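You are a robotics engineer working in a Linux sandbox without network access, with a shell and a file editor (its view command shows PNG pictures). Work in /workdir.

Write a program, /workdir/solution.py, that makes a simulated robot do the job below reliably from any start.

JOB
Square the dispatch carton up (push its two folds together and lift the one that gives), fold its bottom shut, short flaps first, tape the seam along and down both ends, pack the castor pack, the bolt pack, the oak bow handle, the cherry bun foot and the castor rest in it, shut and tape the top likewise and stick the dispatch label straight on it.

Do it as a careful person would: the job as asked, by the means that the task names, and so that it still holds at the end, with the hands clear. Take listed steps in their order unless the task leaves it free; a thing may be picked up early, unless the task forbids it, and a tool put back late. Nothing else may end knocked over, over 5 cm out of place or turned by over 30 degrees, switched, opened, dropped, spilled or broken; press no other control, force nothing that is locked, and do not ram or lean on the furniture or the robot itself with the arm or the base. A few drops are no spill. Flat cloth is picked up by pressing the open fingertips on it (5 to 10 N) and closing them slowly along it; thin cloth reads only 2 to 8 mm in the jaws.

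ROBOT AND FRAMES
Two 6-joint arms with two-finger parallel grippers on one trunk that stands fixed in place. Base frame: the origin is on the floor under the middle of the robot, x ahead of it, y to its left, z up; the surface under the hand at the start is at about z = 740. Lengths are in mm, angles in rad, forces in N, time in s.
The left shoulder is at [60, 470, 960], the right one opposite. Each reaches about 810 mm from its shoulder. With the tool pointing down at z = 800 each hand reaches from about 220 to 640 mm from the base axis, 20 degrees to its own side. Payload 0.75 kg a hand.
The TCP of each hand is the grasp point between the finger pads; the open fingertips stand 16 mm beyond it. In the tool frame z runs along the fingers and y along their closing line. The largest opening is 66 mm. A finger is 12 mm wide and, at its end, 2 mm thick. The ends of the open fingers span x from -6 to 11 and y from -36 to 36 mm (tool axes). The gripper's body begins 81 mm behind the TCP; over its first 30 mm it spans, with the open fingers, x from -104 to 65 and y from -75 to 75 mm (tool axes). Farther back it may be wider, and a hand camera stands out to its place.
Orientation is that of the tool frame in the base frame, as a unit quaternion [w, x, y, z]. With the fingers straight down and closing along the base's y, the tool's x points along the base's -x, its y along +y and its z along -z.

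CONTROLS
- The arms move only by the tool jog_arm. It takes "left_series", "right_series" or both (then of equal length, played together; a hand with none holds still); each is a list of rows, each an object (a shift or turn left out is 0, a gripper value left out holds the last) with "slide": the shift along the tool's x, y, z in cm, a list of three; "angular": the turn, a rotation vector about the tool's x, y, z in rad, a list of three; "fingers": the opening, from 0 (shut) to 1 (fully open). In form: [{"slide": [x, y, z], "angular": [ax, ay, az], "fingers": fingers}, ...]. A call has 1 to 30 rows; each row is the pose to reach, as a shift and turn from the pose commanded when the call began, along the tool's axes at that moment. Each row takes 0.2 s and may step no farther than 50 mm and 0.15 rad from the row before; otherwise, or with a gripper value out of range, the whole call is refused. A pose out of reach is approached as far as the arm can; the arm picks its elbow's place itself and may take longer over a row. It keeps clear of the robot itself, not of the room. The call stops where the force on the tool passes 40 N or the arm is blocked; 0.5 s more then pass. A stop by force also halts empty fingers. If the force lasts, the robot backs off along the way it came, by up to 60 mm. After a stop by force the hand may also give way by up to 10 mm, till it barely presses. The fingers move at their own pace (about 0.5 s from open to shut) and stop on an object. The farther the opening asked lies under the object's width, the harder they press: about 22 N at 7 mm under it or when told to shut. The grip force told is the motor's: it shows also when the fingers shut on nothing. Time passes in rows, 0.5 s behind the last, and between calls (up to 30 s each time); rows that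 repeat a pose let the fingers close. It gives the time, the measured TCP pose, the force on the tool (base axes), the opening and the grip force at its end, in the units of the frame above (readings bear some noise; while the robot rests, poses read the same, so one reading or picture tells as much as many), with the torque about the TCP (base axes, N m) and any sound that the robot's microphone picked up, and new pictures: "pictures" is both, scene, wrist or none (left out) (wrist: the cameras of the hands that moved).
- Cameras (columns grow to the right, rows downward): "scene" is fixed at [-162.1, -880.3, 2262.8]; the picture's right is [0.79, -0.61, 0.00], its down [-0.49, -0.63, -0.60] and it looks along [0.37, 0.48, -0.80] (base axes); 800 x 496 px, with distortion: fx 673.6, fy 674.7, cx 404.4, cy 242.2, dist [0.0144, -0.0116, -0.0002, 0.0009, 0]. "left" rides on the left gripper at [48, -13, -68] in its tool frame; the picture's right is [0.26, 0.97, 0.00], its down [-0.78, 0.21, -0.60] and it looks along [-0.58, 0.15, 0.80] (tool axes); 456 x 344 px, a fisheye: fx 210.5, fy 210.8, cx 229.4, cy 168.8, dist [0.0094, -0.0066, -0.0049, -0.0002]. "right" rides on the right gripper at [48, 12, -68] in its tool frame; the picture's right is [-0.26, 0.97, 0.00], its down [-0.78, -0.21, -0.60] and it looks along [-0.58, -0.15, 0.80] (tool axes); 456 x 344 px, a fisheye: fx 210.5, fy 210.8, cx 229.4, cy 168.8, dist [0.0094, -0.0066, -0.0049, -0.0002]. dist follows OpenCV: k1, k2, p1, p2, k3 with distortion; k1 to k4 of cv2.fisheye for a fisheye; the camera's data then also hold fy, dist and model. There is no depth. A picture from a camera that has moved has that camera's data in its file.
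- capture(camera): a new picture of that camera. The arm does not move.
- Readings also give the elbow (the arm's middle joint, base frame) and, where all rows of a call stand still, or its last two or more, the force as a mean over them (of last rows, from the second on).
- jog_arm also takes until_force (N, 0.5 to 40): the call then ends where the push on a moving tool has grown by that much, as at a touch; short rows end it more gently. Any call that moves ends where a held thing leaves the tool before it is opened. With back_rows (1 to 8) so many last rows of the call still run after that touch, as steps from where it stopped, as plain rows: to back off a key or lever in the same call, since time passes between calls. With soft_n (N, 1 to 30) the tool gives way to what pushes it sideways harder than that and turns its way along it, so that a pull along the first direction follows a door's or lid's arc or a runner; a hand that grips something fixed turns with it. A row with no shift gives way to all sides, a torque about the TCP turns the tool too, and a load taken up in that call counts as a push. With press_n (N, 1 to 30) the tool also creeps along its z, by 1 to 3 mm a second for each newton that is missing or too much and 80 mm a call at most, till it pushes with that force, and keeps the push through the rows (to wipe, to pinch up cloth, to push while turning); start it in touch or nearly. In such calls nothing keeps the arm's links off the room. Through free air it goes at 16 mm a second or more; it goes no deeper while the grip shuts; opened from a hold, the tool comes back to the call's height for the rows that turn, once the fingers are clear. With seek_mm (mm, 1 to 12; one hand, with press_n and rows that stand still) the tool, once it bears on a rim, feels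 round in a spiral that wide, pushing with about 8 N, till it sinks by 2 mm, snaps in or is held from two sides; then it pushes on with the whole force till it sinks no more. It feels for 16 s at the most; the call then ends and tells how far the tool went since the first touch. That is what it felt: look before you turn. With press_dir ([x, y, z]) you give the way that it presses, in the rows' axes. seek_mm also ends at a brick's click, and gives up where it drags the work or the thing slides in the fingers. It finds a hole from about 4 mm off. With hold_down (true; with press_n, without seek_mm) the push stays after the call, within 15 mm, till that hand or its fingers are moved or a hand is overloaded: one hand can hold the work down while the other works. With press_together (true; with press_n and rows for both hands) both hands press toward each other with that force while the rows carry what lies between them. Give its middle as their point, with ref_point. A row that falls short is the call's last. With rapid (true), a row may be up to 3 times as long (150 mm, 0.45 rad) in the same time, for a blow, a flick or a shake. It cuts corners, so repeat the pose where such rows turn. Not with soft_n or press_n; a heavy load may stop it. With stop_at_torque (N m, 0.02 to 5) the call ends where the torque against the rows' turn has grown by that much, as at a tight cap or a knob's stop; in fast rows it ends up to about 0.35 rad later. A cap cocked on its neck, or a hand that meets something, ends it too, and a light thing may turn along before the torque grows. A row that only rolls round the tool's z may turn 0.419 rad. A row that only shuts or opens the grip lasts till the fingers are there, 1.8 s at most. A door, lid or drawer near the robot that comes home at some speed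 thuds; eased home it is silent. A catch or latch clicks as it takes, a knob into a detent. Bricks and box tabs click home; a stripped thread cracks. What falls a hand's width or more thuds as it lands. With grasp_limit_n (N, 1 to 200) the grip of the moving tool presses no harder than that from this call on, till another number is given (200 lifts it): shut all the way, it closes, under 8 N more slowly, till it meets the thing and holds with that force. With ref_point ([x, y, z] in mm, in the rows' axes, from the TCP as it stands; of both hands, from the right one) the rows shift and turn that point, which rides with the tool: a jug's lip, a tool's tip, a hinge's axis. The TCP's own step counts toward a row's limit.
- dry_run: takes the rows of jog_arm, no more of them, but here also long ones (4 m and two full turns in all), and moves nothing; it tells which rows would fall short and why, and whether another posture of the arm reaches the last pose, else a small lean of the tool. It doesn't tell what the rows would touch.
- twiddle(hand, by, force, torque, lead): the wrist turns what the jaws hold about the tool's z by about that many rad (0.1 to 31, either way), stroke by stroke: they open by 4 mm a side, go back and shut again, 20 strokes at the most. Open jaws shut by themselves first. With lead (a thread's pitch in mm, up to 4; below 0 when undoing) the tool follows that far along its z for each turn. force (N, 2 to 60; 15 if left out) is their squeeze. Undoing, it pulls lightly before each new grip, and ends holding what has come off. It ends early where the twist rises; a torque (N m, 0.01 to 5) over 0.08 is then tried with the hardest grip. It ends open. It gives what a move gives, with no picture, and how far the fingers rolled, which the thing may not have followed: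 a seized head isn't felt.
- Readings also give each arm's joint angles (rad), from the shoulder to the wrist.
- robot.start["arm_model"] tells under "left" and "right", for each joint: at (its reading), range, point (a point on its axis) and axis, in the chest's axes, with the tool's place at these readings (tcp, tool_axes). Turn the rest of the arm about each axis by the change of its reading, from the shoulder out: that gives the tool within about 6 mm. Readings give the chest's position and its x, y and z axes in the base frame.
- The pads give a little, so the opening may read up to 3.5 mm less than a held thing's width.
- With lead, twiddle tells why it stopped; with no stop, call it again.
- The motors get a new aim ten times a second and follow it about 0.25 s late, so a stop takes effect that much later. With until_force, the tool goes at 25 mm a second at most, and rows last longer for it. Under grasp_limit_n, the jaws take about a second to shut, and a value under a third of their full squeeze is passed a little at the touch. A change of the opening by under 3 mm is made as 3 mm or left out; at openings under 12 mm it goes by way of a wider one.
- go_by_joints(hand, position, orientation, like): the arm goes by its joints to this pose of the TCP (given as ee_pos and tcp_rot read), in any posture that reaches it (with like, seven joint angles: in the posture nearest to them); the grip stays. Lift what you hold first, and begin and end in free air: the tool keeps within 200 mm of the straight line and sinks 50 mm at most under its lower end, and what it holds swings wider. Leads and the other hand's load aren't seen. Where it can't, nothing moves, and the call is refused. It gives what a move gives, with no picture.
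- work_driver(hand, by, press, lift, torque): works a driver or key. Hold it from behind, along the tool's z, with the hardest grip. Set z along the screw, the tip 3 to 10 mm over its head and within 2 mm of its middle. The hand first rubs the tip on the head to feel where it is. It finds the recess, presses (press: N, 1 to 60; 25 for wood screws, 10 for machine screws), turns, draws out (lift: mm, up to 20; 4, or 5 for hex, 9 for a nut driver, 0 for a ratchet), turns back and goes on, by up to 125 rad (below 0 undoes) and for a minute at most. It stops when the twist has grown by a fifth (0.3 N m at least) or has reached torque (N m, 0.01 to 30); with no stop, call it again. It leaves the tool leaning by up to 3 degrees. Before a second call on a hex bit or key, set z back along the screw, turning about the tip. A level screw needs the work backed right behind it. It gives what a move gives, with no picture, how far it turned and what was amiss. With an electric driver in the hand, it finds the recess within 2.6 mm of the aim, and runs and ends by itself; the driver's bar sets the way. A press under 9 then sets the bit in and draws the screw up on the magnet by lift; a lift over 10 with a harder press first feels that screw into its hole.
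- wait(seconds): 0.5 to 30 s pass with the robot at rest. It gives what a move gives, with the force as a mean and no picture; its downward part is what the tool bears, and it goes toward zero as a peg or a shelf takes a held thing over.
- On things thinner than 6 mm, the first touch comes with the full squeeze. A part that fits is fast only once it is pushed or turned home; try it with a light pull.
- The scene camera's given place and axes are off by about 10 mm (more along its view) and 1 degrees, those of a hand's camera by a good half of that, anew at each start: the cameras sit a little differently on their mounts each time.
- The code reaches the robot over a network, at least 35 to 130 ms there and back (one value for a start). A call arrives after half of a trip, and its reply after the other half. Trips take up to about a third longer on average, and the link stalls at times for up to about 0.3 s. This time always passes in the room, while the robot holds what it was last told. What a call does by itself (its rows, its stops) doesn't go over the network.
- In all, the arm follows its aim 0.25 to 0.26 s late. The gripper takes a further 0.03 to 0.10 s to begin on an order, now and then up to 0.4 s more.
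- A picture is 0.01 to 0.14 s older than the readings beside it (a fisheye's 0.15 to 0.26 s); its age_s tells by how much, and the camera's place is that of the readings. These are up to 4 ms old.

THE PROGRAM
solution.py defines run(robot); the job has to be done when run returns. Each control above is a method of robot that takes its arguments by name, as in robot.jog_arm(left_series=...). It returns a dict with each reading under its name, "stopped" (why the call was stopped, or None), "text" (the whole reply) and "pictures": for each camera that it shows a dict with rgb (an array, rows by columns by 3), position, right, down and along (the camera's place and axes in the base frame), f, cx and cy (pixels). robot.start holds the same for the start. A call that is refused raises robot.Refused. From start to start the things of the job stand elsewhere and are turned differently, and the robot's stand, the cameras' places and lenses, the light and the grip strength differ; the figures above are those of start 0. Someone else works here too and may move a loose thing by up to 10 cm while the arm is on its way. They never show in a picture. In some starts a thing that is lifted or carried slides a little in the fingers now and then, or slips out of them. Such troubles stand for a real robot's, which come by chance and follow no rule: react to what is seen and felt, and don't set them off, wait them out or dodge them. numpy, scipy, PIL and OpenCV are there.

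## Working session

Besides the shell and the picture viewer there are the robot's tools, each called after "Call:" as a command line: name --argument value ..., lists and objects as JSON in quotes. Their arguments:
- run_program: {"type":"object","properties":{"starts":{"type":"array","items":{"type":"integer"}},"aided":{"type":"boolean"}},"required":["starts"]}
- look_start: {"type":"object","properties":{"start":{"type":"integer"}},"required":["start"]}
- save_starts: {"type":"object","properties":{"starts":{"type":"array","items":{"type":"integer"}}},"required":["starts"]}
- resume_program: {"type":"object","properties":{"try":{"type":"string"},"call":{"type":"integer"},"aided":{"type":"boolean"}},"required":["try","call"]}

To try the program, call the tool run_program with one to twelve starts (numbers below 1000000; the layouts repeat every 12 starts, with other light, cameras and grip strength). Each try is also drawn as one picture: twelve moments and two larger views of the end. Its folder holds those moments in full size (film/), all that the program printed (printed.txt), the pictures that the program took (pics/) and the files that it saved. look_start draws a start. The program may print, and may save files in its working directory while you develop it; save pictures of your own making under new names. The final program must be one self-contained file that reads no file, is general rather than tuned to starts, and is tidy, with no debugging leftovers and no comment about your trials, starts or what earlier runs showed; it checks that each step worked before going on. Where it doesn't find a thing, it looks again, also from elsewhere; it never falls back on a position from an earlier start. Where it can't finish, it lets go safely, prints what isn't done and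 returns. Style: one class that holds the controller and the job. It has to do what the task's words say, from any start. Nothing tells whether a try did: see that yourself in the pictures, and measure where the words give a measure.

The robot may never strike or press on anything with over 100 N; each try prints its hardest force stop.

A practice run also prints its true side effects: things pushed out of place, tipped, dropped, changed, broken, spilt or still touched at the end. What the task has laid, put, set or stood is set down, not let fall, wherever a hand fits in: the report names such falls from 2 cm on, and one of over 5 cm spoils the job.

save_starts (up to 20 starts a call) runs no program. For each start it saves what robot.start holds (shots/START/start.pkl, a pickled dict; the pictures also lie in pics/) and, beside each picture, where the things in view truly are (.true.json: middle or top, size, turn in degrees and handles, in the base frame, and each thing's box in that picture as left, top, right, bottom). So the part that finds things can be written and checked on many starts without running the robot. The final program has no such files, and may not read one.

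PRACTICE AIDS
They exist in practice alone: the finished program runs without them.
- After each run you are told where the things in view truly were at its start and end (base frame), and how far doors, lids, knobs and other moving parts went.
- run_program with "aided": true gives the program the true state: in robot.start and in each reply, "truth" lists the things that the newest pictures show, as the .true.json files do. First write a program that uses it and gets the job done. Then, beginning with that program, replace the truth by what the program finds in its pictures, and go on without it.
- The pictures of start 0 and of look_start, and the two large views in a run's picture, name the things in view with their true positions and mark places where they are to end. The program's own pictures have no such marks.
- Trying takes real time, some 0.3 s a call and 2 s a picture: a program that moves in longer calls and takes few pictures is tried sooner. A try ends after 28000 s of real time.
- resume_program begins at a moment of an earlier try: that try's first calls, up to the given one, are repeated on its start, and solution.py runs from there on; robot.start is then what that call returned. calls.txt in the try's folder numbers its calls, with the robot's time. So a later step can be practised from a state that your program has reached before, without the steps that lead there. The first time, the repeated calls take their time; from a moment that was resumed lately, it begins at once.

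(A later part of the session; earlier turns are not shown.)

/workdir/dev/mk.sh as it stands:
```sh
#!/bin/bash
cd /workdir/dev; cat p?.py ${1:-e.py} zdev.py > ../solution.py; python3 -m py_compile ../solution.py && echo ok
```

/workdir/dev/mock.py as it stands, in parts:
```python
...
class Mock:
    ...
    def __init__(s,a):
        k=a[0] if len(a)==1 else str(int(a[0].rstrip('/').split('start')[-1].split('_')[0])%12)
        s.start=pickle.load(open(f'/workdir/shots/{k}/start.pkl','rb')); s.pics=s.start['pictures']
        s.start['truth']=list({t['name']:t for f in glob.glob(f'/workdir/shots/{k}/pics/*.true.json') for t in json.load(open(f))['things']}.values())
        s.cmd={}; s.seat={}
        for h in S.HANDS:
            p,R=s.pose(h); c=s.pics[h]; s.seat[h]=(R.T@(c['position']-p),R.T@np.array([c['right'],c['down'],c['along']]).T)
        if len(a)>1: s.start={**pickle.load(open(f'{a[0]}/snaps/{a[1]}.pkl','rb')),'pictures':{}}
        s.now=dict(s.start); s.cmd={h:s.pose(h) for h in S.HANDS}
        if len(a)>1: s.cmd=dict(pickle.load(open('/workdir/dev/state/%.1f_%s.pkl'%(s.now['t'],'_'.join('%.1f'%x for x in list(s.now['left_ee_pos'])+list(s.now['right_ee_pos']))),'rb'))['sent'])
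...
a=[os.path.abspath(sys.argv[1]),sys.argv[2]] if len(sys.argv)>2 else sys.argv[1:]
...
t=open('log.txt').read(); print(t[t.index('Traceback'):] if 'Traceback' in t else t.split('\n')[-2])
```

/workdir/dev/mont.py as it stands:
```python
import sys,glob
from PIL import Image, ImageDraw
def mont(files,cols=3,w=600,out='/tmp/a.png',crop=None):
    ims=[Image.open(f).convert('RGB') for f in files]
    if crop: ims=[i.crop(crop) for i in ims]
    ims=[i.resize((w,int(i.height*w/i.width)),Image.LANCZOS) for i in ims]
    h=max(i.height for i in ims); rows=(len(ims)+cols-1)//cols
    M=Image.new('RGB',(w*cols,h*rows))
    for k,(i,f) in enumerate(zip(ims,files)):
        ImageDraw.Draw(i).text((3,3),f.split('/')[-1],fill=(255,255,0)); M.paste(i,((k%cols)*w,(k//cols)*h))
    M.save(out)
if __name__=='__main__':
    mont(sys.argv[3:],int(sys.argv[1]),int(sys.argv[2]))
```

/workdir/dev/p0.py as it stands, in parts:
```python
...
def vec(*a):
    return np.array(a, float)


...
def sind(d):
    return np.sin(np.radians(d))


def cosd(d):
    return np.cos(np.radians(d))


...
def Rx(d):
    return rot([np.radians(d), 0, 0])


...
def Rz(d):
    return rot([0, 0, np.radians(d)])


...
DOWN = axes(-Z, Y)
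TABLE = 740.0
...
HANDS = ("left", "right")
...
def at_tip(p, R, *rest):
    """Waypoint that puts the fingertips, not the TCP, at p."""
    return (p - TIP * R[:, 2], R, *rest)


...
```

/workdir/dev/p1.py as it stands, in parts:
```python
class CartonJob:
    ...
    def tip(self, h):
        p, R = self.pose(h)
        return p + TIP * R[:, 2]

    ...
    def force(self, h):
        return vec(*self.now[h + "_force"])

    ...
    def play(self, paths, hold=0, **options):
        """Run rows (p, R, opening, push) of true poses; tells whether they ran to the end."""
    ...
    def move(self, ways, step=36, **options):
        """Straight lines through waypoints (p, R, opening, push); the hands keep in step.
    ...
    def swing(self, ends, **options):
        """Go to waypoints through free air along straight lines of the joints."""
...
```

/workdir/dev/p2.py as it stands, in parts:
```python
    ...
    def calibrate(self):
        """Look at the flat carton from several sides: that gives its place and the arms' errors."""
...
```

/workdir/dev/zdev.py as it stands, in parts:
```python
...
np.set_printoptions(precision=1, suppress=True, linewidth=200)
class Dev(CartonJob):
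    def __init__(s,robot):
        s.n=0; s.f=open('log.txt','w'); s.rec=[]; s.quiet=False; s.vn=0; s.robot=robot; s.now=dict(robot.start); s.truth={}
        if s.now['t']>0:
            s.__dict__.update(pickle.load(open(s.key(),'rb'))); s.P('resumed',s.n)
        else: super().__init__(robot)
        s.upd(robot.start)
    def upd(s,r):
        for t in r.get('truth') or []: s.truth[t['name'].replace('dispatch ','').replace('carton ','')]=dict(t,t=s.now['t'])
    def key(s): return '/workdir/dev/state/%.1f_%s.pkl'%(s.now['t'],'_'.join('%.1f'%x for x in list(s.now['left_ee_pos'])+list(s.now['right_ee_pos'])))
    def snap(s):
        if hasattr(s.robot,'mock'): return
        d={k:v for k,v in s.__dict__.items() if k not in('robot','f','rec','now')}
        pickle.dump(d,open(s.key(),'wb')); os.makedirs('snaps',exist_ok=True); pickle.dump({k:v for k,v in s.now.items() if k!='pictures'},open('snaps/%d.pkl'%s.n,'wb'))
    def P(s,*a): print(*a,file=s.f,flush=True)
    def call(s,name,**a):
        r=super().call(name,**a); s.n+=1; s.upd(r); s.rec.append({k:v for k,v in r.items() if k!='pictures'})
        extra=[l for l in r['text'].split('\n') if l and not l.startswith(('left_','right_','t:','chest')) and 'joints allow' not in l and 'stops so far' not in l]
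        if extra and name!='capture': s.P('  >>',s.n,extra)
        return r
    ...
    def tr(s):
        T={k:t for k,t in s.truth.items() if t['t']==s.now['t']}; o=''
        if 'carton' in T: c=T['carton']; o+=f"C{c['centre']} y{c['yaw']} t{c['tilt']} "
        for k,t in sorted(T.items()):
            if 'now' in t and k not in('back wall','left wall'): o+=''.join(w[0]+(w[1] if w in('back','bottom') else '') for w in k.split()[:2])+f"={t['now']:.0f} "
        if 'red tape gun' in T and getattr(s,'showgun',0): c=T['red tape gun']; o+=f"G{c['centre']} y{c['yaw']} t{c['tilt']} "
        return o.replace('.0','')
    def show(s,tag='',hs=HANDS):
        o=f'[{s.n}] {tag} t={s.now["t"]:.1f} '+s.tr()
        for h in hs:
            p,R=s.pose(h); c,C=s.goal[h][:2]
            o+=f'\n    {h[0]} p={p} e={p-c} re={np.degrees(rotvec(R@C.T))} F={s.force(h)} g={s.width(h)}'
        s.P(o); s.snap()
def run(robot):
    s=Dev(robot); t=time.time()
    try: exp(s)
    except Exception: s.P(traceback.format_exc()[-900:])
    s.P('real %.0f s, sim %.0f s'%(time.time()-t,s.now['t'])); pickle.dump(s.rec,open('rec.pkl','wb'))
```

```bash
cd /workdir; python3 - <<'E'
s=open('dev/zdev.py').read()
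s=s.replace("if hasattr(s.robot,'mock'): return","if s.mock: return")
s=s.replace("class Dev(CartonJob):\n","class Dev(CartonJob):\n    mock=property(lambda s:type(s.robot).__name__=='Mock')\n    def T(s): return {k:t for k,t in s.truth.items() if t['t']==s.now['t']}\n    def ang(s):\n        T=s.T(); return next((T[k]['now'] if k!='back wall' else 180-T[k]['now'] for k in('left wall','right wall','back wall') if k in T),-1)\n")
s=s.replace("if 'now' in t and k not in('back wall','left wall'): o+=","if 'now' in t and 'wall' not in k and abs(t['now'])>2: o+=")
s=s.replace("        for k,t in sorted(T.items()):","        o+='a=%.1f '%s.ang()\n        for k,t in sorted(T.items()):")
s=s.replace("def show(s,tag='',hs=HANDS):","def show(s,tag='',hs=()):")
s=s.replace("for h in hs:\n","for h in hs:\n            h={'l':'left','r':'right'}[h[0]]\n")
s=s.replace("s.P('  >>',s.n,extra)","s.P('  >>',s.n,' | '.join(extra)[:150])")
open('dev/zdev.py','w').write(s)
E
cat > dev/e.py <<'E'
    def init_job(self): pass
def cal(s):
    if s.n==0:
        if s.mock: c=s.truth['carton'] if 'carton' in s.truth else dict(centre=[440,40],yaw=-90); s.flat=vec(*c['centre'][:2],c['yaw']+90)
        else: s.flat=s.calibrate()
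        s.show('cal'); s.P(s.flat,*[np.degrees(x) for x in s.offset.values()])
def exp(s):
    cal(s)
    o=vec(*s.flat[:2],TABLE); C=Rz(s.flat[2])
    def W(y,z,l,g=0,f=(0,0),x=0): return at_tip(o+C@vec(x,y,z),C@Rx(l)@DOWN,g,C@vec(0,*f))
    def rel(h): return C.T@(s.tip(h)-o)
    s.swing({'left':W(140,120,-28)[:3],'right':W(-305,120,0)[:3]})
    s.move({'left':[W(137,20,-28)],'right':[W(-305,20,0)]}); s.show('above','lr')
    s.move({'left':[W(137,0,-28,f=(0,-6))],'right':[W(-305,0,0,f=(0,-6))]},step=8); s.show('table','lr')
    zl,zr=rel('left')[2],rel('right')[2]
    s.move({'left':[W(137,zl+2,-28),W(124,zl,-28,f=(-1,-2))],'right':[W(-305,zr+2,0),W(-293,zr+2,0,f=(1,0))]},step=10); s.P(rel('left'),rel('right'))
    s.call('capture',camera='scene')
    for F in(9,13,17):
      for name,z0,l0,l1 in(('A',2,0,22),('B',2,4,4),('C',9,25,25),('F',2,24,0)):
        yl=rel('left')[1]; yr=yl-417
        L=W(yl,zl,-28,f=(-.8*F,-.6*F))
        s.move({'left':[W(yl,zl,-28,f=(0,-.6*F))],'right':[W(yr-8,zr+z0+5,l0),W(yr-8,zr+z0,l0),W(yr+3,zr+z0,l0)]},step=10)
        s.move({'left':[L],'right':[W(yr+3,zr+z0,l0,f=(F,0))]},step=10); a0=s.ang(); p0=rel('left'),rel('right')
        ok=s.move({'left':[L],'right':[W(yr+6,zr+z0+20,l0,f=(F,1)),W(yr+9,zr+z0+35,l1,f=(F,1))]},step=7)
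        s.P(F,name,a0,s.ang(),*p0,rel('left'),rel('right'),s.force('left'),s.force('right'))
        s.move({'left':[W(rel('left')[1],zl,-28,f=(-2,-.6*F))],'right':[W(rel('left')[1]-414,zr+z0,l1,f=(3,0)),W(rel('left')[1]-425,zr+z0,l1)]},step=12)
        s.P('      ',s.ang())
E
dev/mk.sh; for k in 1 3 6 10; do python3 dev/mock.py $k | tail -3; done
```

```text
ok
real 0 s, sim 88 s

real 0 s, sim 32 s


real 0 s, sim 54 s


real 0 s, sim 74 s
```

Call:
run_program --starts '[3,10]' --aided true

```text
start 3: the program ran to its end; ended at 106 s after 70 calls; force stops 0; side effects: spares carton is still touched; picture: runs/015_start3/film.png
truly, at the start (base frame, mm): dispatch carton middle [491.0, 16.0, 742.0], turned -111.0 degrees; castor pack middle [646.0, 286.0, 757.0], turned -155.0 degrees; dispatch carton inside top [449.0, 32.0, 828.0], turned -111.0 degrees; bolt pack middle [469.0, 292.0, 755.0], turned 47.0 degrees; oak bow handle middle [533.0, 409.0, 755.0], turned 169.0 degrees; cherry bun foot middle [372.0, 220.0, 759.0], turned -95.0 degrees; castor rest middle [377.0, 318.0, 749.0], turned 26.0 degrees; dispatch label middle [580.0, -527.0, 815.0], turned -94.0 degrees; dispatch carton back bottom flap middle [342.0, -108.0, 752.0], turned to 0.0 degrees (shut 90.0, open 0.0); dispatch carton back wall middle [429.0, -142.0, 752.0], turned to 178.0 degrees (shut 90.0, open 0.0); dispatch carton front bottom flap middle [403.0, 50.0, 742.0], turned to 0.0 degrees (shut 90.0, open 0.0); dispatch carton back top flap middle [517.0, -176.0, 752.0], turned to 0.0 degrees (shut 90.0, open 0.0); dispatch carton left bottom flap middle [420.0, 81.0, 749.0], turned to 0.0 degrees (shut 90.0, open 0.0); dispatch carton left wall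 middle [503.0, 49.0, 749.0], turned to 2.0 degrees (shut 90.0, open 0.0); dispatch carton front top flap middle [578.0, -18.0, 742.0], turned to 0.0 degrees (shut 90.0, open 0.0); dispatch carton left top flap middle [587.0, 16.0, 749.0], turned to 0.0 degrees (shut 90.0, open 0.0)
truly, at the end (base frame, mm): castor pack middle [646.0, 286.0, 757.0], turned -155.0 degrees; dispatch carton inside top [453.0, 46.0, 830.0], turned -112.0 degrees; bolt pack middle [469.0, 292.0, 755.0], turned 47.0 degrees; oak bow handle middle [533.0, 409.0, 755.0], turned 169.0 degrees; cherry bun foot middle [372.0, 220.0, 759.0], turned -95.0 degrees; castor rest middle [377.0, 318.0, 749.0], turned 26.0 degrees; dispatch label middle [580.0, -527.0, 815.0], turned -94.0 degrees; dispatch carton left wall middle [508.0, 63.0, 751.0], turned to 2.0 degrees (shut 90.0, open 0.0); dispatch carton left bottom flap middle [425.0, 97.0, 751.0], turned to 0.0 degrees (shut 90.0, open 0.0); dispatch carton left top flap middle [591.0, 30.0, 751.0], turned to 0.0 degrees (shut 90.0, open 0.0); dispatch carton back wall middle [431.0, -127.0, 751.0], turned to 178.0 degrees (shut 90.0, open 0.0); dispatch carton right bottom flap middle [335.0, -126.0, 744.0], turned to 0.1 degrees (shut 90.0, open 0.0); dispatch carton front bottom flap middle [408.0, 66.0, 743.0], turned to 0.1 degrees (shut 90.0, open 0.0); dispatch carton back top flap middle [518.0, -162.0, 751.0], turned to 0.1 degrees (shut 90.0, open 0.0); dispatch carton front top flap middle [582.0, -4.0, 743.0], turned to 0.0 degrees (shut 90.0, open 0.0); dispatch carton back bottom flap middle [344.0, -92.0, 751.0], turned to 0.0 degrees (shut 90.0, open 0.0)
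truly, parts that move: dispatch carton back bottom flap turns from 90 (shut) to 0 (open) degrees: 0 at the start, 0 to 0 on the way, 0 at the end; dispatch carton back wall turns from 90 (shut) to 0 (open) degrees: 178 at the start, 162.5 to 178 on the way, 178 at the end; dispatch carton front bottom flap turns from 90 (shut) to 0 (open) degrees: 0 at the start, 0 to 0.2 on the way, 0.1 at the end; dispatch carton back top flap turns from 90 (shut) to 0 (open) degrees: 0 at the start, 0 to 0.1 on the way, 0.1 at the end; dispatch carton left bottom flap turns from 90 (shut) to 0 (open) degrees: 0 at the start, 0 to 0 on the way, 0 at the end; dispatch carton left wall turns from 90 (shut) to 0 (open) degrees: 2 at the start, 2 to 17.5 on the way, 2 at the end; dispatch carton front top flap turns from 90 (shut) to 0 (open) degrees: 0 at the start, 0 to 0 on the way, 0 at the end; dispatch carton left top flap turns from 90 (shut) to 0 (open) degrees: 0 at the start, 0 to 0 on the way, 0 at the end

start 10: the program ran to its end; ended at 111 s after 70 calls; force stops 0; side effects: spares carton is still touched; picture: runs/015_start10/film.png
truly, at the start (base frame, mm): dispatch carton middle [440.0, 40.0, 742.0], turned -90.0 degrees; castor pack middle [640.0, 226.0, 757.0], turned 125.0 degrees; dispatch carton inside top [395.0, 40.0, 828.0], turned -90.0 degrees; bolt pack middle [482.0, 369.0, 755.0], turned -172.0 degrees; oak bow handle middle [429.0, 223.0, 755.0], turned -171.0 degrees; cherry bun foot middle [325.0, 225.0, 759.0], turned -90.0 degrees; castor rest middle [356.0, 353.0, 749.0], turned -173.0 degrees; dispatch label middle [525.0, -490.0, 815.0], turned -90.0 degrees; dispatch carton back bottom flap middle [346.0,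 -130.0, 752.0], turned to 0.0 degrees (shut 90.0, open 0.0); dispatch carton right bottom flap middle [350.0, -165.0, 745.0], turned to -0.0 degrees (shut 90.0, open 0.0); dispatch carton front bottom flap middle [346.0, 40.0, 742.0], turned to 0.0 degrees (shut 90.0, open 0.0); dispatch carton left bottom flap middle [350.0, 75.0, 749.0], turned to 0.0 degrees (shut 90.0, open 0.0); dispatch carton back wall middle [440.0, -130.0, 752.0], turned to 178.0 degrees (shut 90.0, open 0.0); dispatch carton right wall middle [440.0, -165.0, 745.0], turned to 2.0 degrees (shut 90.0, open 0.0); dispatch carton left wall middle [440.0, 75.0, 749.0], turned to 2.0 degrees (shut 90.0, open 0.0); dispatch carton back top flap middle [534.0, -130.0, 752.0], turned to 0.0 degrees (shut 90.0, open 0.0)
truly, at the end (base frame, mm): castor pack middle [640.0, 226.0, 757.0], turned 125.0 degrees; dispatch carton inside top [388.0, 53.0, 828.0], turned -93.0 degrees; bolt pack middle [482.0, 369.0, 755.0], turned -172.0 degrees; oak bow handle middle [429.0, 223.0, 755.0], turned -171.0 degrees; cherry bun foot middle [325.0, 225.0, 759.0], turned -90.0 degrees; castor rest middle [356.0, 353.0, 749.0], turned -173.0 degrees; dispatch label middle [525.0, -490.0, 815.0], turned -90.0 degrees; dispatch carton left wall middle [434.0, 86.0, 749.0], turned to 2.0 degrees (shut 90.0, open 0.0); dispatch carton right wall middle [423.0, -154.0, 745.0], turned to 2.0 degrees (shut 90.0, open 0.0); red tape gun middle [455.0, -353.0, 769.0], turned -3.0 degrees; dispatch carton left bottom flap middle [344.0, 90.0, 749.0], turned to 0.0 degrees (shut 90.0, open 0.0); dispatch carton left top flap middle [524.0, 82.0, 749.0], turned to 0.0 degrees (shut 90.0, open 0.0); dispatch carton back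 wall middle [425.0, -119.0, 752.0], turned to 178.0 degrees (shut 90.0, open 0.0); dispatch carton right bottom flap middle [334.0, -150.0, 745.0], turned to 0.1 degrees (shut 90.0, open 0.0); dispatch carton back top flap middle [519.0, -123.0, 752.0], turned to 0.1 degrees (shut 90.0, open 0.0); dispatch carton front bottom flap middle [339.0, 55.0, 742.0], turned to 0.2 degrees (shut 90.0, open 0.0)
truly, parts that move: dispatch carton back bottom flap turns from 90 (shut) to 0 (open) degrees: 0 at the start, 0 to 0 on the way, 0 at the end; dispatch carton right bottom flap turns from 90 (shut) to 0 (open) degrees: -0 at the start, -0.1 to 0.1 on the way, 0.1 at the end; dispatch carton front bottom flap turns from 90 (shut) to 0 (open) degrees: 0 at the start, 0 to 0.2 on the way, 0.2 at the end; dispatch carton left bottom flap turns from 90 (shut) to 0 (open) degrees: 0 at the start, 0 to 0 on the way, 0 at the end; dispatch carton back wall turns from 90 (shut) to 0 (open) degrees: 178 at the start, 162.6 to 178 on the way, 178 at the end; dispatch carton right wall turns from 90 (shut) to 0 (open) degrees: 2 at the start, 2 to 2 on the way, 2 at the end; dispatch carton left wall turns from 90 (shut) to 0 (open) degrees: 2 at the start, 2 to 17.4 on the way, 2 at the end; dispatch carton back top flap turns from 90 (shut) to 0 (open) degrees: 0 at the start, 0 to 0.1 on the way, 0.1 at the end
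```

```bash
cd /workdir; for i in 1 2; do d=$(dev/L $i); echo $d; cat $d/log.txt | cut -c1-170; done
```

```text
/workdir/runs/015_start3
[17] cal t=16.3 C[491, 16, 742] y-111 t0 a=2 
[491.   15.4 -21.3] [ 1.5  0.6 -0.3 -3.4 -1.  -1.7] [ 1.2 -0.1  0.4 -3.  -1.   0. ]
[19] above t=24.7 C[491, 16, 742] y-111 t0 a=2 
    l p=[542.2 150.4 775.8] e=[-1.2  0.3  1.7] re=[-0.2 -0.1 -0.1] F=[ 0.3 -0.6  0.7] g=0.0
    r p=[ 379.3 -270.3  773.9] e=[-0.9 -1.6 -2.1] re=[-0.3  0.1  0.8] F=[0.4 0.5 0.7] g=0.0
[20] table t=25.9 C[491, 16, 742] y-111 t0 a=2 
    l p=[538.4 152.1 751.4] e=[-5.   2.  -2.7] re=[ 0.3  1.5 -0.7] F=[-14.3  10.8  21.3] g=0.0
    r p=[ 376.4 -272.3  756. ] e=[-3.9 -3.6  0. ] re=[-0.6  0.7  0.7] F=[-4.6 -4.3 26.6] g=0.0
[ -1.5 135.9  -2.3] [   0.5 -291.7    3.7]
9 A 2.0 2.0 [ -0.9 135.9  -2.3] [   2.1 -279.4    4.1] [ -1.  136.   -2.3] [   1.9 -276.3   37.8] [-0.4 10.  14.9] [ -2.3 -10.9  -1.1]
       2.0
9 B 2.0 2.0 [ -1.  135.9  -2.3] [   1.6 -280.     2. ] [ -1.  136.   -2.3] [   3.1 -277.7   36.2] [ 2.1  6.5 14.3] [ -5.  -13.2  -1.4]
       2.0
9 C 2.0 15.1 [ -1.1 135.9  -2.1] [   0.7 -278.1    8.8] [ -1.1 136.   -2.2] [   3.9 -272.5   46.6] [ 2.7  7.4 13.3] [-3.8 -9.3 -2.1]
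       2.0
9 F 2.0 2.0 [ -1.1 136.   -2.3] [   0.4 -277.3    1.8] [ -1.1 136.1  -2.2] [   5.4 -277.5   42.1] [-2.5 10.2 13.3] [ -7.4 -14.2   1.5]
       2.0
13 A 2.0 16.4 [ -1.  136.1  -2.2] [   1.2 -281.     2.9] [ -1.1 136.2  -2.3] [   2.9 -271.7   41.4] [ 3.5 10.8 17.9] [ -3.7 -13.9   1.1]
       2.0
13 B 2.3 16.1 [ -1.1 136.2  -2.2] [   1.2 -280.3    2.1] [ -1.1 136.2  -2.2] [   5.  -274.1   42.4] [ 1.4 10.4 18.1] [ -6.1 -13.6  -0.4]
       2.0
13 C 2.1 15.8 [ -1.1 136.2  -2.2] [   2.5 -277.8    9.5] [ -1.1 136.2  -2.2] [   5.2 -271.8   49.3] [ 2.  11.4 18. ] [ -6.3 -13.6   0.2]
       2.0
13 F 2.1 16.4 [ -1.1 136.3  -2.1] [   1.7 -277.1    1.6] [ -1.1 136.4  -2.1] [   6.  -273.5   44.7] [ 4.8  9.1 14.8] [ -9.1 -15.9   2.5]
       2.0
17 A 2.6 16.8 [ -1.2 136.4  -2.1] [   2.  -279.8    4. ] [ -1.  136.4  -2.1] [   4.7 -271.    44.1] [ 2.5 14.3 23.2] [ -4.3 -18.8   2.9]
       2.0
17 B 2.1 16.6 [ -1.1 136.4  -2.1] [   2.2 -279.5    1.9] [ -1.1 136.4  -2.1] [   5.5 -272.9   44.2] [ 7.2 13.5 22.2] [ -7.4 -19.4   1.2]
       2.0
17 C 2.1 17.1 [ -1.  136.4  -2.1] [   2.3 -277.6    9.1] [ -1.  136.4  -2.1] [   6.3 -270.4   52.6] [ 1.3 16.1 23.8] [ -7.1 -16.8   1.7]
       2.0
17 F 2.1 17.5 [ -1.1 136.4  -2.1] [   1.7 -277.3    2.8] [ -1.  136.4  -2.1] [   7.  -272.3   47.6] [-1.2 16.7 24.3] [ -9.4 -20.3   4. ]
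       2.0
real 170 s, sim 106 s
/workdir/runs/015_start10
[17] cal t=17.1 C[440, 40, 742] y-90 t0 a=2 
[439.3  34.5   0. ] [-1.1 -0.4  0.2  5.  -1.6  2.5] [ 0.7 -0.4  0.7 -2.7 -1.   3.5]
[19] above t=25.6 a=2 
    l p=[438.3 179.3 775.7] e=[-0.9  0.3  1.5] re=[0.1 0.3 0.2] F=[ 0.9 -0.4  0.5] g=0.0
    r p=[ 437.4 -270.3  776.1] e=[-2.   0.2  0.1] re=[-0.3  0.1  0.8] F=[0.6 1.1 0.1] g=0.0
[20] table t=26.8 a=2 
    l p=[435.8 176.5 755.3] e=[-3.5 -2.5  1.1] re=[0.  0.6 0.3] F=[-5.7  5.2 22.8] g=0.0
    r p=[ 435.5 -272.2  756.8] e=[-3.9 -1.7  0.8] re=[-0.7  0.6  1. ] F=[-6.1 -3.2 22.7] g=0.0
[  0.9 129.7   1.4] [   0.2 -292.9    4.4]
9 A 2.0 2.0 [  1.  129.8   1.4] [   2.7 -283.8    4. ] [  0.8 130.1   1.4] [   2.3 -277.7   39.9] [3.3 5.1 5.3] [ 3.1 -8.4 -1.3]
       2.0
9 B 2.0 2.0 [  0.4 130.8   1.2] [   1.5 -281.8    4.6] [  0.4 130.8   1.3] [   1.9 -279.6   40.5] [1.6 6.9 6.8] [ 0.4 -9.3 -0.8]
       2.0
9 C 2.0 2.0 [  0.3 131.    1.2] [  -0.6 -279.5    9. ] [  0.2 130.9   1.2] [   0.9 -277.5   46.9] [4.6 3.9 3.4] [-1.  -8.5 -1.2]
       2.0
9 F 2.0 2.0 [ -0.  131.3   1.4] [   0.4 -279.4    3.9] [ -0.1 131.3   1.4] [   4.3 -279.    44.3] [0.7 4.9 6.7] [ -2.6 -11.4  -0.1]
       2.0
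13 A 2.0 2.0 [ -0.  131.5   1.3] [   0.2 -282.7    3.9] [ -0.4 131.8   1.2] [   2.6 -276.6   40. ] [ 3.6  8.8 10. ] [  4.1 -13.5  -1. ]
       2.0
13 B 2.0 2.0 [ -0.4 131.8   1.2] [   0.9 -282.     4.7] [ -0.4 131.8   1.2] [   2.8 -279.3   41. ] [ 1.2  9.5 10.9] [  1.2 -12.4  -1.1]
       2.0
13 C 2.0 15.7 [ -0.5 132.1   1.2] [   1.3 -279.    10.2] [ -0.4 132.1   1.2] [   1.8 -273.1   49.8] [ 1.6  9.8 10.6] [  0.1 -11.2  -1.2]
       2.0
13 F 2.0 15.8 [ -0.6 132.1   1. ] [   1.9 -278.9    3.9] [ -0.7 132.1   1. ] [   3.9 -275.3   45.8] [ 0.8 10.6 13.1] [ -2.  -13.9   2.1]
       2.0
17 A 2.6 16.2 [ -0.7 132.4   1.1] [   1.2 -282.     6.1] [ -0.7 132.5   1.1] [   3.8 -272.7   44.2] [-0.2 13.9 13.7] [  3.7 -15.3   1.5]
       2.0
17 B 2.3 16.4 [ -0.8 132.6   1. ] [   0.9 -281.6    4.3] [ -0.7 132.6   1. ] [   4.8 -274.7   45. ] [-0.9 15.1 17.8] [  0.7 -15.9   1.8]
       2.0
17 C 2.1 15.6 [ -0.7 132.5   1. ] [   1.4 -278.7   10.9] [ -0.7 132.5   1. ] [   3.6 -272.7   50. ] [ 0.  15.9 17.2] [ -0.3 -16.1   0.2]
       2.0
17 F 2.0 17.4 [ -0.6 132.5   1. ] [   0.9 -278.6    3.8] [ -0.7 132.5   1. ] [   5.6 -274.2   49.9] [-1.5 16.  16. ] [ -3.3 -17.6   4.1]
       2.0
real 174 s, sim 111 s
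```

```bash
cd /workdir
python3 - <<'E'
s=open('dev/zdev.py').read()
s=s.replace("        s.P(o); s.snap()","        s.P(o); s.snap()\n    def play(s,*a,**k):\n        ok=super().play(*a,**k)\n        if ok: s.rec[-1]['cmd']=dict(s.sent)\n        return ok")
open('dev/zdev.py','w').write(s)
s=open('dev/e.py').read()
s=s[:s.index("    s.move({'left':[W(137,0,-28,f=(0,-6))]")]+'''    s.move({'left':[W(129,4,-28),W(129,0,-28,f=(0,-4))],'right':[W(-305,9,20)]},step=8); s.show('table','lr')
    zl=rel('left')[2]; yl=rel('left')[1]; yr=yl-414; F=16
    s.move({'left':[W(yl,zl,-28,f=(0,-.5*F))],'right':[W(yr,8,22)]},step=10)
    L=W(yl,zl,-28,f=(-.8*F,-.5*F))
    s.move({'left':[L],'right':[W(yr,8,22,f=(F,0)),W(yr+3,28,22,f=(F,1)),W(yr+6,43,10,f=(F,1))]},step=8); s.show('lift'); s.P(rel('left'),rel('right'))
    s.call('capture',camera='scene')
    o=o+C@vec(0,yl-123,0); yl=123
    def arc(a,f,l=None,r=176): return W(-120-r*cosd(a)-4*sind(a),3+r*sind(a)-4*cosd(a)-2-26*max(0,a-20)/70,l or 14+a/7,f=(f,0))
    s.move({'left':[W(yl,zl,-28,f=(-4,-6)),W(yl,zl,-28,f=(-1,-4))],'right':[arc(20,6),arc(35,2),arc(50,0)]},step=12); s.show('50'); s.P(rel('left'),rel('right'))
    s.move({'right':[arc(a,0) for a in(65,80,95)]},step=15); s.show('95'); s.P(rel('left'),rel('right'))
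    s.move({'left':[W(yl+15,zl+5,-28),W(160,100,-28),W(260,200,-28)]}); s.show('left away'); 
    for top in(105,120,135):
        s.move({'right':[arc(a,0) for a in np.linspace(90,top,4)]},step=15); s.show(top)
        s.move({'right':[arc(a,0) for a in np.linspace(top,50,6)]},step=25); s.show('back')
        s.call('wait',seconds=5); s.show('wait')
        s.call('capture',camera='scene')
'''
open('dev/e.py','w').write(s)
E
dev/mk.sh; python3 dev/mock.py runs/015_start10 17
```

```text
ok
real 0 s, sim 70 s
```

Call:
resume_program --try "runs/015_start10" --call 17 --aided true

```text
start 10: the program crashed; ended at 17 s after 0 calls; force stops 0; side effects: none; picture: runs/016_start10/film.png
truly, at the start (base frame, mm): dispatch carton middle [440.0, 40.0, 742.0], turned -90.0 degrees; castor pack middle [640.0, 226.0, 757.0], turned 125.0 degrees; dispatch carton inside top [395.0, 40.0, 828.0], turned -90.0 degrees; bolt pack middle [482.0, 369.0, 755.0], turned -172.0 degrees; oak bow handle middle [429.0, 223.0, 755.0], turned -171.0 degrees; cherry bun foot middle [325.0, 225.0, 759.0], turned -90.0 degrees; castor rest middle [356.0, 353.0, 749.0], turned -173.0 degrees; dispatch label middle [525.0, -490.0, 815.0], turned -90.0 degrees; dispatch carton back bottom flap middle [346.0, -130.0, 752.0], turned to 0.0 degrees (shut 90.0, open 0.0); dispatch carton right bottom flap middle [350.0, -165.0, 745.0], turned to -0.0 degrees (shut 90.0, open 0.0); dispatch carton front bottom flap middle [346.0, 40.0, 742.0], turned to 0.0 degrees (shut 90.0, open 0.0); dispatch carton left bottom flap middle [350.0, 75.0, 749.0], turned to 0.0 degrees (shut 90.0, open 0.0); dispatch carton back wall middle [440.0, -130.0, 752.0], turned to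 178.0 degrees (shut 90.0, open 0.0); dispatch carton right wall middle [440.0, -165.0, 745.0], turned to 2.0 degrees (shut 90.0, open 0.0); dispatch carton left wall middle [440.0, 75.0, 749.0], turned to 2.0 degrees (shut 90.0, open 0.0); dispatch carton back top flap middle [534.0, -130.0, 752.0], turned to 0.0 degrees (shut 90.0, open 0.0)
truly, at the end (base frame, mm): dispatch carton middle [440.0, 40.0, 742.0], turned -90.0 degrees; castor pack middle [640.0, 226.0, 757.0], turned 125.0 degrees; dispatch carton inside top [395.0, 40.0, 828.0], turned -90.0 degrees; bolt pack middle [482.0, 369.0, 755.0], turned -172.0 degrees; oak bow handle middle [429.0, 223.0, 755.0], turned -171.0 degrees; cherry bun foot middle [325.0, 225.0, 759.0], turned -90.0 degrees; castor rest middle [356.0, 353.0, 749.0], turned -173.0 degrees; dispatch label middle [525.0, -490.0, 815.0], turned -90.0 degrees; dispatch carton back bottom flap middle [346.0, -130.0, 752.0], turned to 0.0 degrees (shut 90.0, open 0.0); dispatch carton right bottom flap middle [350.0, -165.0, 745.0], turned to -0.0 degrees (shut 90.0, open 0.0); dispatch carton back wall middle [440.0, -130.0, 752.0], turned to 178.0 degrees (shut 90.0, open 0.0); dispatch carton right wall middle [440.0, -165.0, 745.0], turned to 2.0 degrees (shut 90.0, open 0.0); dispatch carton left bottom flap middle [350.0, 75.0, 749.0], turned to 0.0 degrees (shut 90.0, open 0.0); red tape gun middle [449.0, -349.0, 769.0], turned 0.0 degrees; dispatch carton left wall middle [440.0, 75.0, 749.0], turned to 2.0 degrees (shut 90.0, open 0.0); dispatch carton front bottom flap middle [346.0, 40.0, 742.0], turned to 0.0 degrees (shut 90.0, open 0.0)
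truly, parts that move: dispatch carton back bottom flap turns from 90 (shut) to 0 (open) degrees: 0 at the start, 0 to 0 on the way, 0 at the end; dispatch carton right bottom flap turns from 90 (shut) to 0 (open) degrees: -0 at the start, -0 to -0 on the way, -0 at the end; dispatch carton front bottom flap turns from 90 (shut) to 0 (open) degrees: 0 at the start, 0 to 0 on the way, 0 at the end; dispatch carton left bottom flap turns from 90 (shut) to 0 (open) degrees: 0 at the start, 0 to 0 on the way, 0 at the end; dispatch carton back wall turns from 90 (shut) to 0 (open) degrees: 178 at the start, 178 to 178 on the way, 178 at the end; dispatch carton right wall turns from 90 (shut) to 0 (open) degrees: 2 at the start, 2 to 2 on the way, 2 at the end; dispatch carton left wall turns from 90 (shut) to 0 (open) degrees: 2 at the start, 2 to 2 on the way, 2 at the end; dispatch carton back top flap turns from 90 (shut) to 0 (open) degrees: 0 at the start, 0 to 0 on the way, 0 at the end
Traceback (most recent call last):
  File "solution.py", line 676, in run
    s=Dev(robot); t=time.time()
  File "solution.py", line 636, in __init__
    s.__dict__.update(pickle.load(open(s.key(),'rb'))); s.P('resumed',s.n)
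                                  ~~~~^^^^^^^^^^^^^^
FileNotFoundError: [Errno 2] No such file or directory: '/workdir/dev/state/17.4_315.4_217.1_1076.4_314.2_-211.8_1077.3.pkl'
```

```bash
cd /workdir; d=$(dev/L); echo $d; cat $d/log.txt | cut -c1-170; python3 dev/mont.py 2 700 $d/pics/*scene.png
```

```text
/workdir/runs/016_start10Traceback (most recent call last):
  File "/workdir/dev/mont.py", line 13, in <module>
    mont(sys.argv[3:],int(sys.argv[1]),int(sys.argv[2]))
    ~~~~^^^^^^^^^^^^^^^^^^^^^^^^^^^^^^^^^^^^^^^^^^^^^^^^
  File "/workdir/dev/mont.py", line 4, in mont
    ims=[Image.open(f).convert('RGB') for f in files]
         ~~~~~~~~~~^^^
    fp = builtins.open(filename, "rb")
FileNotFoundError: [Errno 2] No such file or directory: '/workdir/runs/016_start10/pics/*scene.png'
```

View /tmp/a.png

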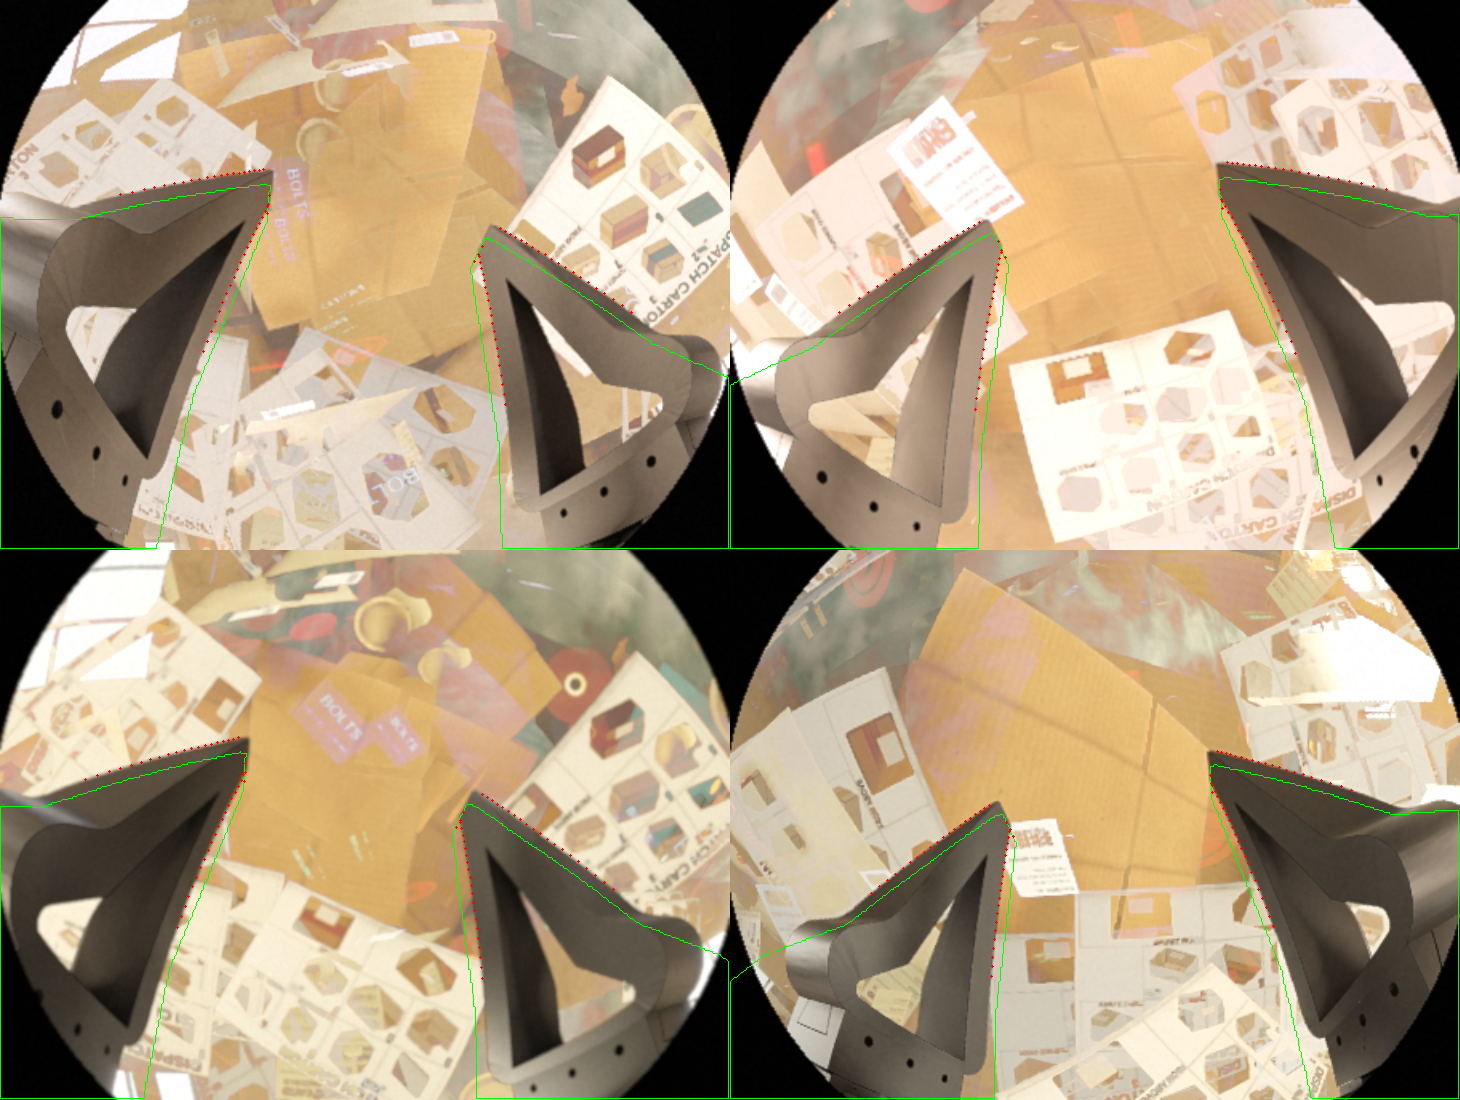

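```bash
cd /workdir; python3 - <<'E'
import pickle,glob
for r in('015_start3','015_start10'):
    now=pickle.load(open(f'runs/{r}/snaps/17.pkl','rb'))
    k='/workdir/dev/state/%.1f_%s.pkl'%(now['t'],'_'.join('%.1f'%x for x in list(now['left_ee_pos'])+list(now['right_ee_pos'])))
    pickle.dump((now,pickle.load(open(k,'rb'))),open(f'runs/{r}/snaps/17.pkl','wb'))
s=open('dev/zdev.py').read()
s=s.replace("pickle.load(open(s.key(),'rb'))); s.P('resumed',s.n)","pickle.load(open(open('/workdir/dev/resume.txt').read(),'rb'))[1]); s.P('resumed',s.n)")
s=s.replace("pickle.dump(d,open(s.key(),'wb')); os.makedirs('snaps',exist_ok=True); pickle.dump({k:v for k,v in s.now.items() if k!='pictures'},","os.makedirs('snaps',exist_ok=True); pickle.dump(({k:v for k,v in s.now.items() if k!='pictures'},d),")
s='\n'.join(l for l in s.split('\n') if 'def key(s)' not in l)
open('dev/zdev.py','w').write(s)
s=open('dev/mock.py').read()
s=s.replace("        if len(a)>1: s.start={**pickle.load(open(f'{a[0]}/snaps/{a[1]}.pkl','rb')),'pictures':{}}","        if len(a)>1: f=f'{a[0]}/snaps/{a[1]}.pkl'; open('/workdir/dev/resume.txt','w').write(f); sn=pickle.load(open(f,'rb')); s.start={**sn[0],'pictures':{}}")
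s='\n'.join("        if len(a)>1: s.cmd=dict(sn[1]['sent'])" if "dev/state" in l else l for l in s.split('\n'))
open('dev/mock.py','w').write(s)
E
rm -rf dev/state; dev/mk.sh; python3 dev/mock.py runs/015_start10 17
```

```text
ok
real 0 s, sim 70 s
```

Call:
resume_program --try "runs/015_start10" --call 17 --aided true

```text
start 10: the program ran to its end; ended at 74 s after 21 calls; force stops 0; side effects: none; picture: runs/017_start10/film.png
truly, at the start (base frame, mm): dispatch carton middle [440.0, 40.0, 742.0], turned -90.0 degrees; castor pack middle [640.0, 226.0, 757.0], turned 125.0 degrees; dispatch carton inside top [395.0, 40.0, 828.0], turned -90.0 degrees; bolt pack middle [482.0, 369.0, 755.0], turned -172.0 degrees; oak bow handle middle [429.0, 223.0, 755.0], turned -171.0 degrees; cherry bun foot middle [325.0, 225.0, 759.0], turned -90.0 degrees; castor rest middle [356.0, 353.0, 749.0], turned -173.0 degrees; dispatch label middle [525.0, -490.0, 815.0], turned -90.0 degrees; dispatch carton back bottom flap middle [346.0, -130.0, 752.0], turned to 0.0 degrees (shut 90.0, open 0.0); dispatch carton right bottom flap middle [350.0, -165.0, 745.0], turned to -0.0 degrees (shut 90.0, open 0.0); dispatch carton front bottom flap middle [346.0, 40.0, 742.0], turned to 0.0 degrees (shut 90.0, open 0.0); dispatch carton left bottom flap middle [350.0, 75.0, 749.0], turned to 0.0 degrees (shut 90.0, open 0.0); dispatch carton back wall middle [440.0, -130.0, 752.0], turned to 178.0 degrees (shut 90.0, open 0.0); dispatch carton right wall middle [440.0, -165.0, 745.0], turned to 2.0 degrees (shut 90.0, open 0.0); dispatch carton left wall middle [440.0, 75.0, 749.0], turned to 2.0 degrees (shut 90.0, open 0.0); dispatch carton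 back top flap middle [534.0, -130.0, 752.0], turned to 0.0 degrees (shut 90.0, open 0.0)
truly, at the end (base frame, mm): castor pack middle [640.0, 226.0, 757.0], turned 125.0 degrees; dispatch carton inside top [406.0, 87.0, 828.0], turned -90.0 degrees; bolt pack middle [482.0, 369.0, 755.0], turned -172.0 degrees; oak bow handle middle [430.0, 243.0, 755.0], turned -168.0 degrees; cherry bun foot middle [324.0, 232.0, 759.0], turned -94.0 degrees; castor rest middle [356.0, 353.0, 749.0], turned -173.0 degrees; dispatch label middle [525.0, -490.0, 815.0], turned -90.0 degrees; dispatch carton right wall middle [451.0, -110.0, 779.0], turned to 26.1 degrees (shut 90.0, open 0.0); dispatch carton back wall middle [451.0, -65.0, 820.0], turned to 153.9 degrees (shut 90.0, open 0.0); dispatch carton right bottom flap middle [361.0, -110.0, 779.0], turned to -0.0 degrees (shut 90.0, open 0.0); dispatch carton back bottom flap middle [357.0, -65.0, 820.0], turned to 0.1 degrees (shut 90.0, open 0.0); dispatch carton right top flap middle [541.0, -109.0, 780.0], turned to 0.2 degrees (shut 90.0, open 0.0); dispatch carton back top flap middle [545.0, -65.0, 820.0], turned to 0.1 degrees (shut 90.0, open 0.0); red tape gun middle [449.0, -355.0, 769.0], turned -2.0 degrees; dispatch carton left wall middle [451.0, 132.0, 783.0], turned to 26.1 degrees (shut 90.0, open 0.0); dispatch carton left bottom flap middle [361.0, 132.0, 783.0], turned to 0.0 degrees (shut 90.0, open 0.0)
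truly, parts that move: dispatch carton back bottom flap turns from 90 (shut) to 0 (open) degrees: 0 at the start, 0 to 0.1 on the way, 0.1 at the end; dispatch carton right bottom flap turns from 90 (shut) to 0 (open) degrees: -0 at the start, -0 to -0 on the way, -0 at the end; dispatch carton front bottom flap turns from 90 (shut) to 0 (open) degrees: 0 at the start, 0 to 0.6 on the way, 0.6 at the end; dispatch carton left bottom flap turns from 90 (shut) to 0 (open) degrees: 0 at the start, 0 to 0 on the way, 0 at the end; dispatch carton back wall turns from 90 (shut) to 0 (open) degrees: 178 at the start, 71.2 to 178 on the way, 153.9 at the end; dispatch carton right wall turns from 90 (shut) to 0 (open) degrees: 2 at the start, 2 to 26.1 on the way, 26.1 at the end; dispatch carton left wall turns from 90 (shut) to 0 (open) degrees: 2 at the start, 2 to 108.8 on the way, 26.1 at the end; dispatch carton back top flap turns from 90 (shut) to 0 (open) degrees: 0 at the start, 0 to 0.1 on the way, 0.1 at the end
```

```bash
cd /workdir; d=$(dev/L); echo $d; cat $d/log.txt | cut -c1-170; tail -3 $d/calls.txt
```

```text
/workdir/runs/017_start10
resumed 17
[19] above t=22.2 a=2 
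    l p=[438.1 179.3 775.7] e=[-1.1  0.3  1.5] re=[0.1 0.2 0.2] F=[1.4 0.3 1. ] g=0.0
    r p=[ 437.1 -270.5  776.5] e=[-2.3  0.   0.5] re=[-0.4 -0.1  0.6] F=[0.1 0.4 0.7] g=0.0
[20] table t=24.5 a=2 
    l p=[439.4 171.7 755.4] e=[0.2 0.7 1.3] re=[-0.2  0.2 -0.1] F=[-7.8  8.2 17.2] g=0.0
    r p=[ 438.3 -265.2  768.9] e=[-1.1 10.8  4.8] re=[ 0.4 -0.6  1.4] F=[-1.1  2.9  7.5] g=0.0
[22] lift t=28.5 a=15.6 
[  0.1 130.    1.1] [   1.1 -274.7   49.8]
[24] 50 t=31.2 a=40.5 
[ -0.2 123.1   1.4] [   3.1 -246.3  119.8]
[25] 95 t=33.9 a=87.2 ft=4 
[ 13.6 143.3   1.3] [  26.2 -128.   177. ]
[26] left away t=36.2 a=95.7 
[27] 105 t=38.6 a=108.8 
[28] back t=41.4 a=39.7 
[29] wait t=47.0 a=39.4 
[31] 120 t=51.1 a=39.4 
[32] back t=53.9 a=38.6 
[33] wait t=59.5 a=38.6 
[35] 135 t=64.4 a=27.3 
[36] back t=68.1 a=26.1 
[37] wait t=73.8 a=26.1 
real 61 s, sim 74 s
36 68.1 s jog_arm
37 73.8 s wait
38 73.9 s capture
```

```bash
cd /workdir; python3 - <<'E'
s=open('dev/e.py').read()
s=s[:s.index("    s.swing({'left':W(140")]+'''    x0=-25
    def T(y,z,l,f=(0,0)):  # trailing tip of the open right hand
        return W(y+33*cosd(l),z+33*sind(l),l,66,f,x0)
    def A(y,z,f=(0,0)): return W(y,z,-28,0,f,x0)
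    s.swing({'left':A(140,120)[:3],'right':T(-303,120,12)[:3]})
    s.move({'left':[A(133,20)],'right':[T(-301,30,12)]})
    s.move({'left':[A(127,4),A(127,0,(0,-2))],'right':[T(-301,9,12)]},step=8); s.show('table','lr')
    zl=rel('left')[2]; yl=rel('left')[1]; yr=yl-412; F=16
    s.move({'left':[A(yl,zl,(0,-.4*F))],'right':[T(yr,8,12)]},step=10)
    s.move({'left':[A(yl,zl,(-.8*F,-.5*F))],'right':[T(yr,8,12,(F,0)),T(yr+3,28,12,(F,1)),T(yr+6,43,8,(F,1))]},step=8); s.show('lift','r'); s.P(rel('left'),rel('right'))
    s.call('capture',camera='scene')
    o=o+C@vec(0,yl-123,0); yl=123
    def arc(a,f,dy=0,up=0):
        l=np.interp(a,[15,60,90,180],[12,35,42,0]); s2=66/cosd(l) if a+l<90 else 66*sind(a+l)/sind(a)
        y=-120-170*cosd(a)-3.5*min(1/max(np.tan(np.radians(a/2)),.1),1)+s2+dy; z=7+170*sind(a)+np.interp(a,[15,50],[5,0])+up
        return W(y-33*cosd(l),z-33*sind(l),l,66,(f*cosd(a),-f*sind(a)) if a<90 else (0,-f),x0)
    s.move({'left':[A(yl,zl,(-4,-6)),A(yl,zl,(-1,-4))],'right':[arc(20,6),arc(35,3),arc(50,2),arc(70,1)]},step=15); s.show('70','r'); s.P(rel('left'),rel('right'))
    s.move({'left':[A(yl,zl+1),A(yl-140,zl+1)],'right':[arc(70,0),arc(70,0,-140)]},step=15); s.show('shift','r')
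    o=o+C@vec(0,-140,0)
    s.move({'right':[arc(75,3)]},step=15)
    s.move({'left':[A(yl+15,zl+5),A(160,100),A(400,200)]}); s.show('left away')
    s.call('capture',camera='scene'); a=75
    for top,hold in((95,.5),(95,20),(130,.5),(150,.5),(170,.5)):
        s.move({'right':[arc(k,2) for k in np.linspace(a,top,6)]},step=25); s.call('wait',seconds=hold); s.show(top,'r')
        a=top*.5-14 if top<140 else top*.5
        s.move({'right':[arc(k,1) for k in np.linspace(top,a,6)]+[arc(a,0,-15,20)]},step=25); s.show('back')
        s.call('capture',camera='scene'); a=max(s.ang(),20); s.move({'right':[arc(a,0,-15,20),arc(a,0,-12,3),arc(a,0)]},step=20)
        if a<70 and top<130:
            s.move({'left':[A(160,100),A(yl+10,zl+5),A(yl,zl,(0,-3))]}); s.move({'right':[arc(k,2) for k in np.linspace(a,75,4)]+[arc(75,3)]},step=15); a=75
            s.move({'left':[A(yl+15,zl+5),A(160,100),A(400,200)]})
'''
open('dev/e.py','w').write(s)
E
dev/mk.sh; python3 dev/mock.py runs/015_start10 17
```

```text
ok
real 0 s, sim 116 s
```

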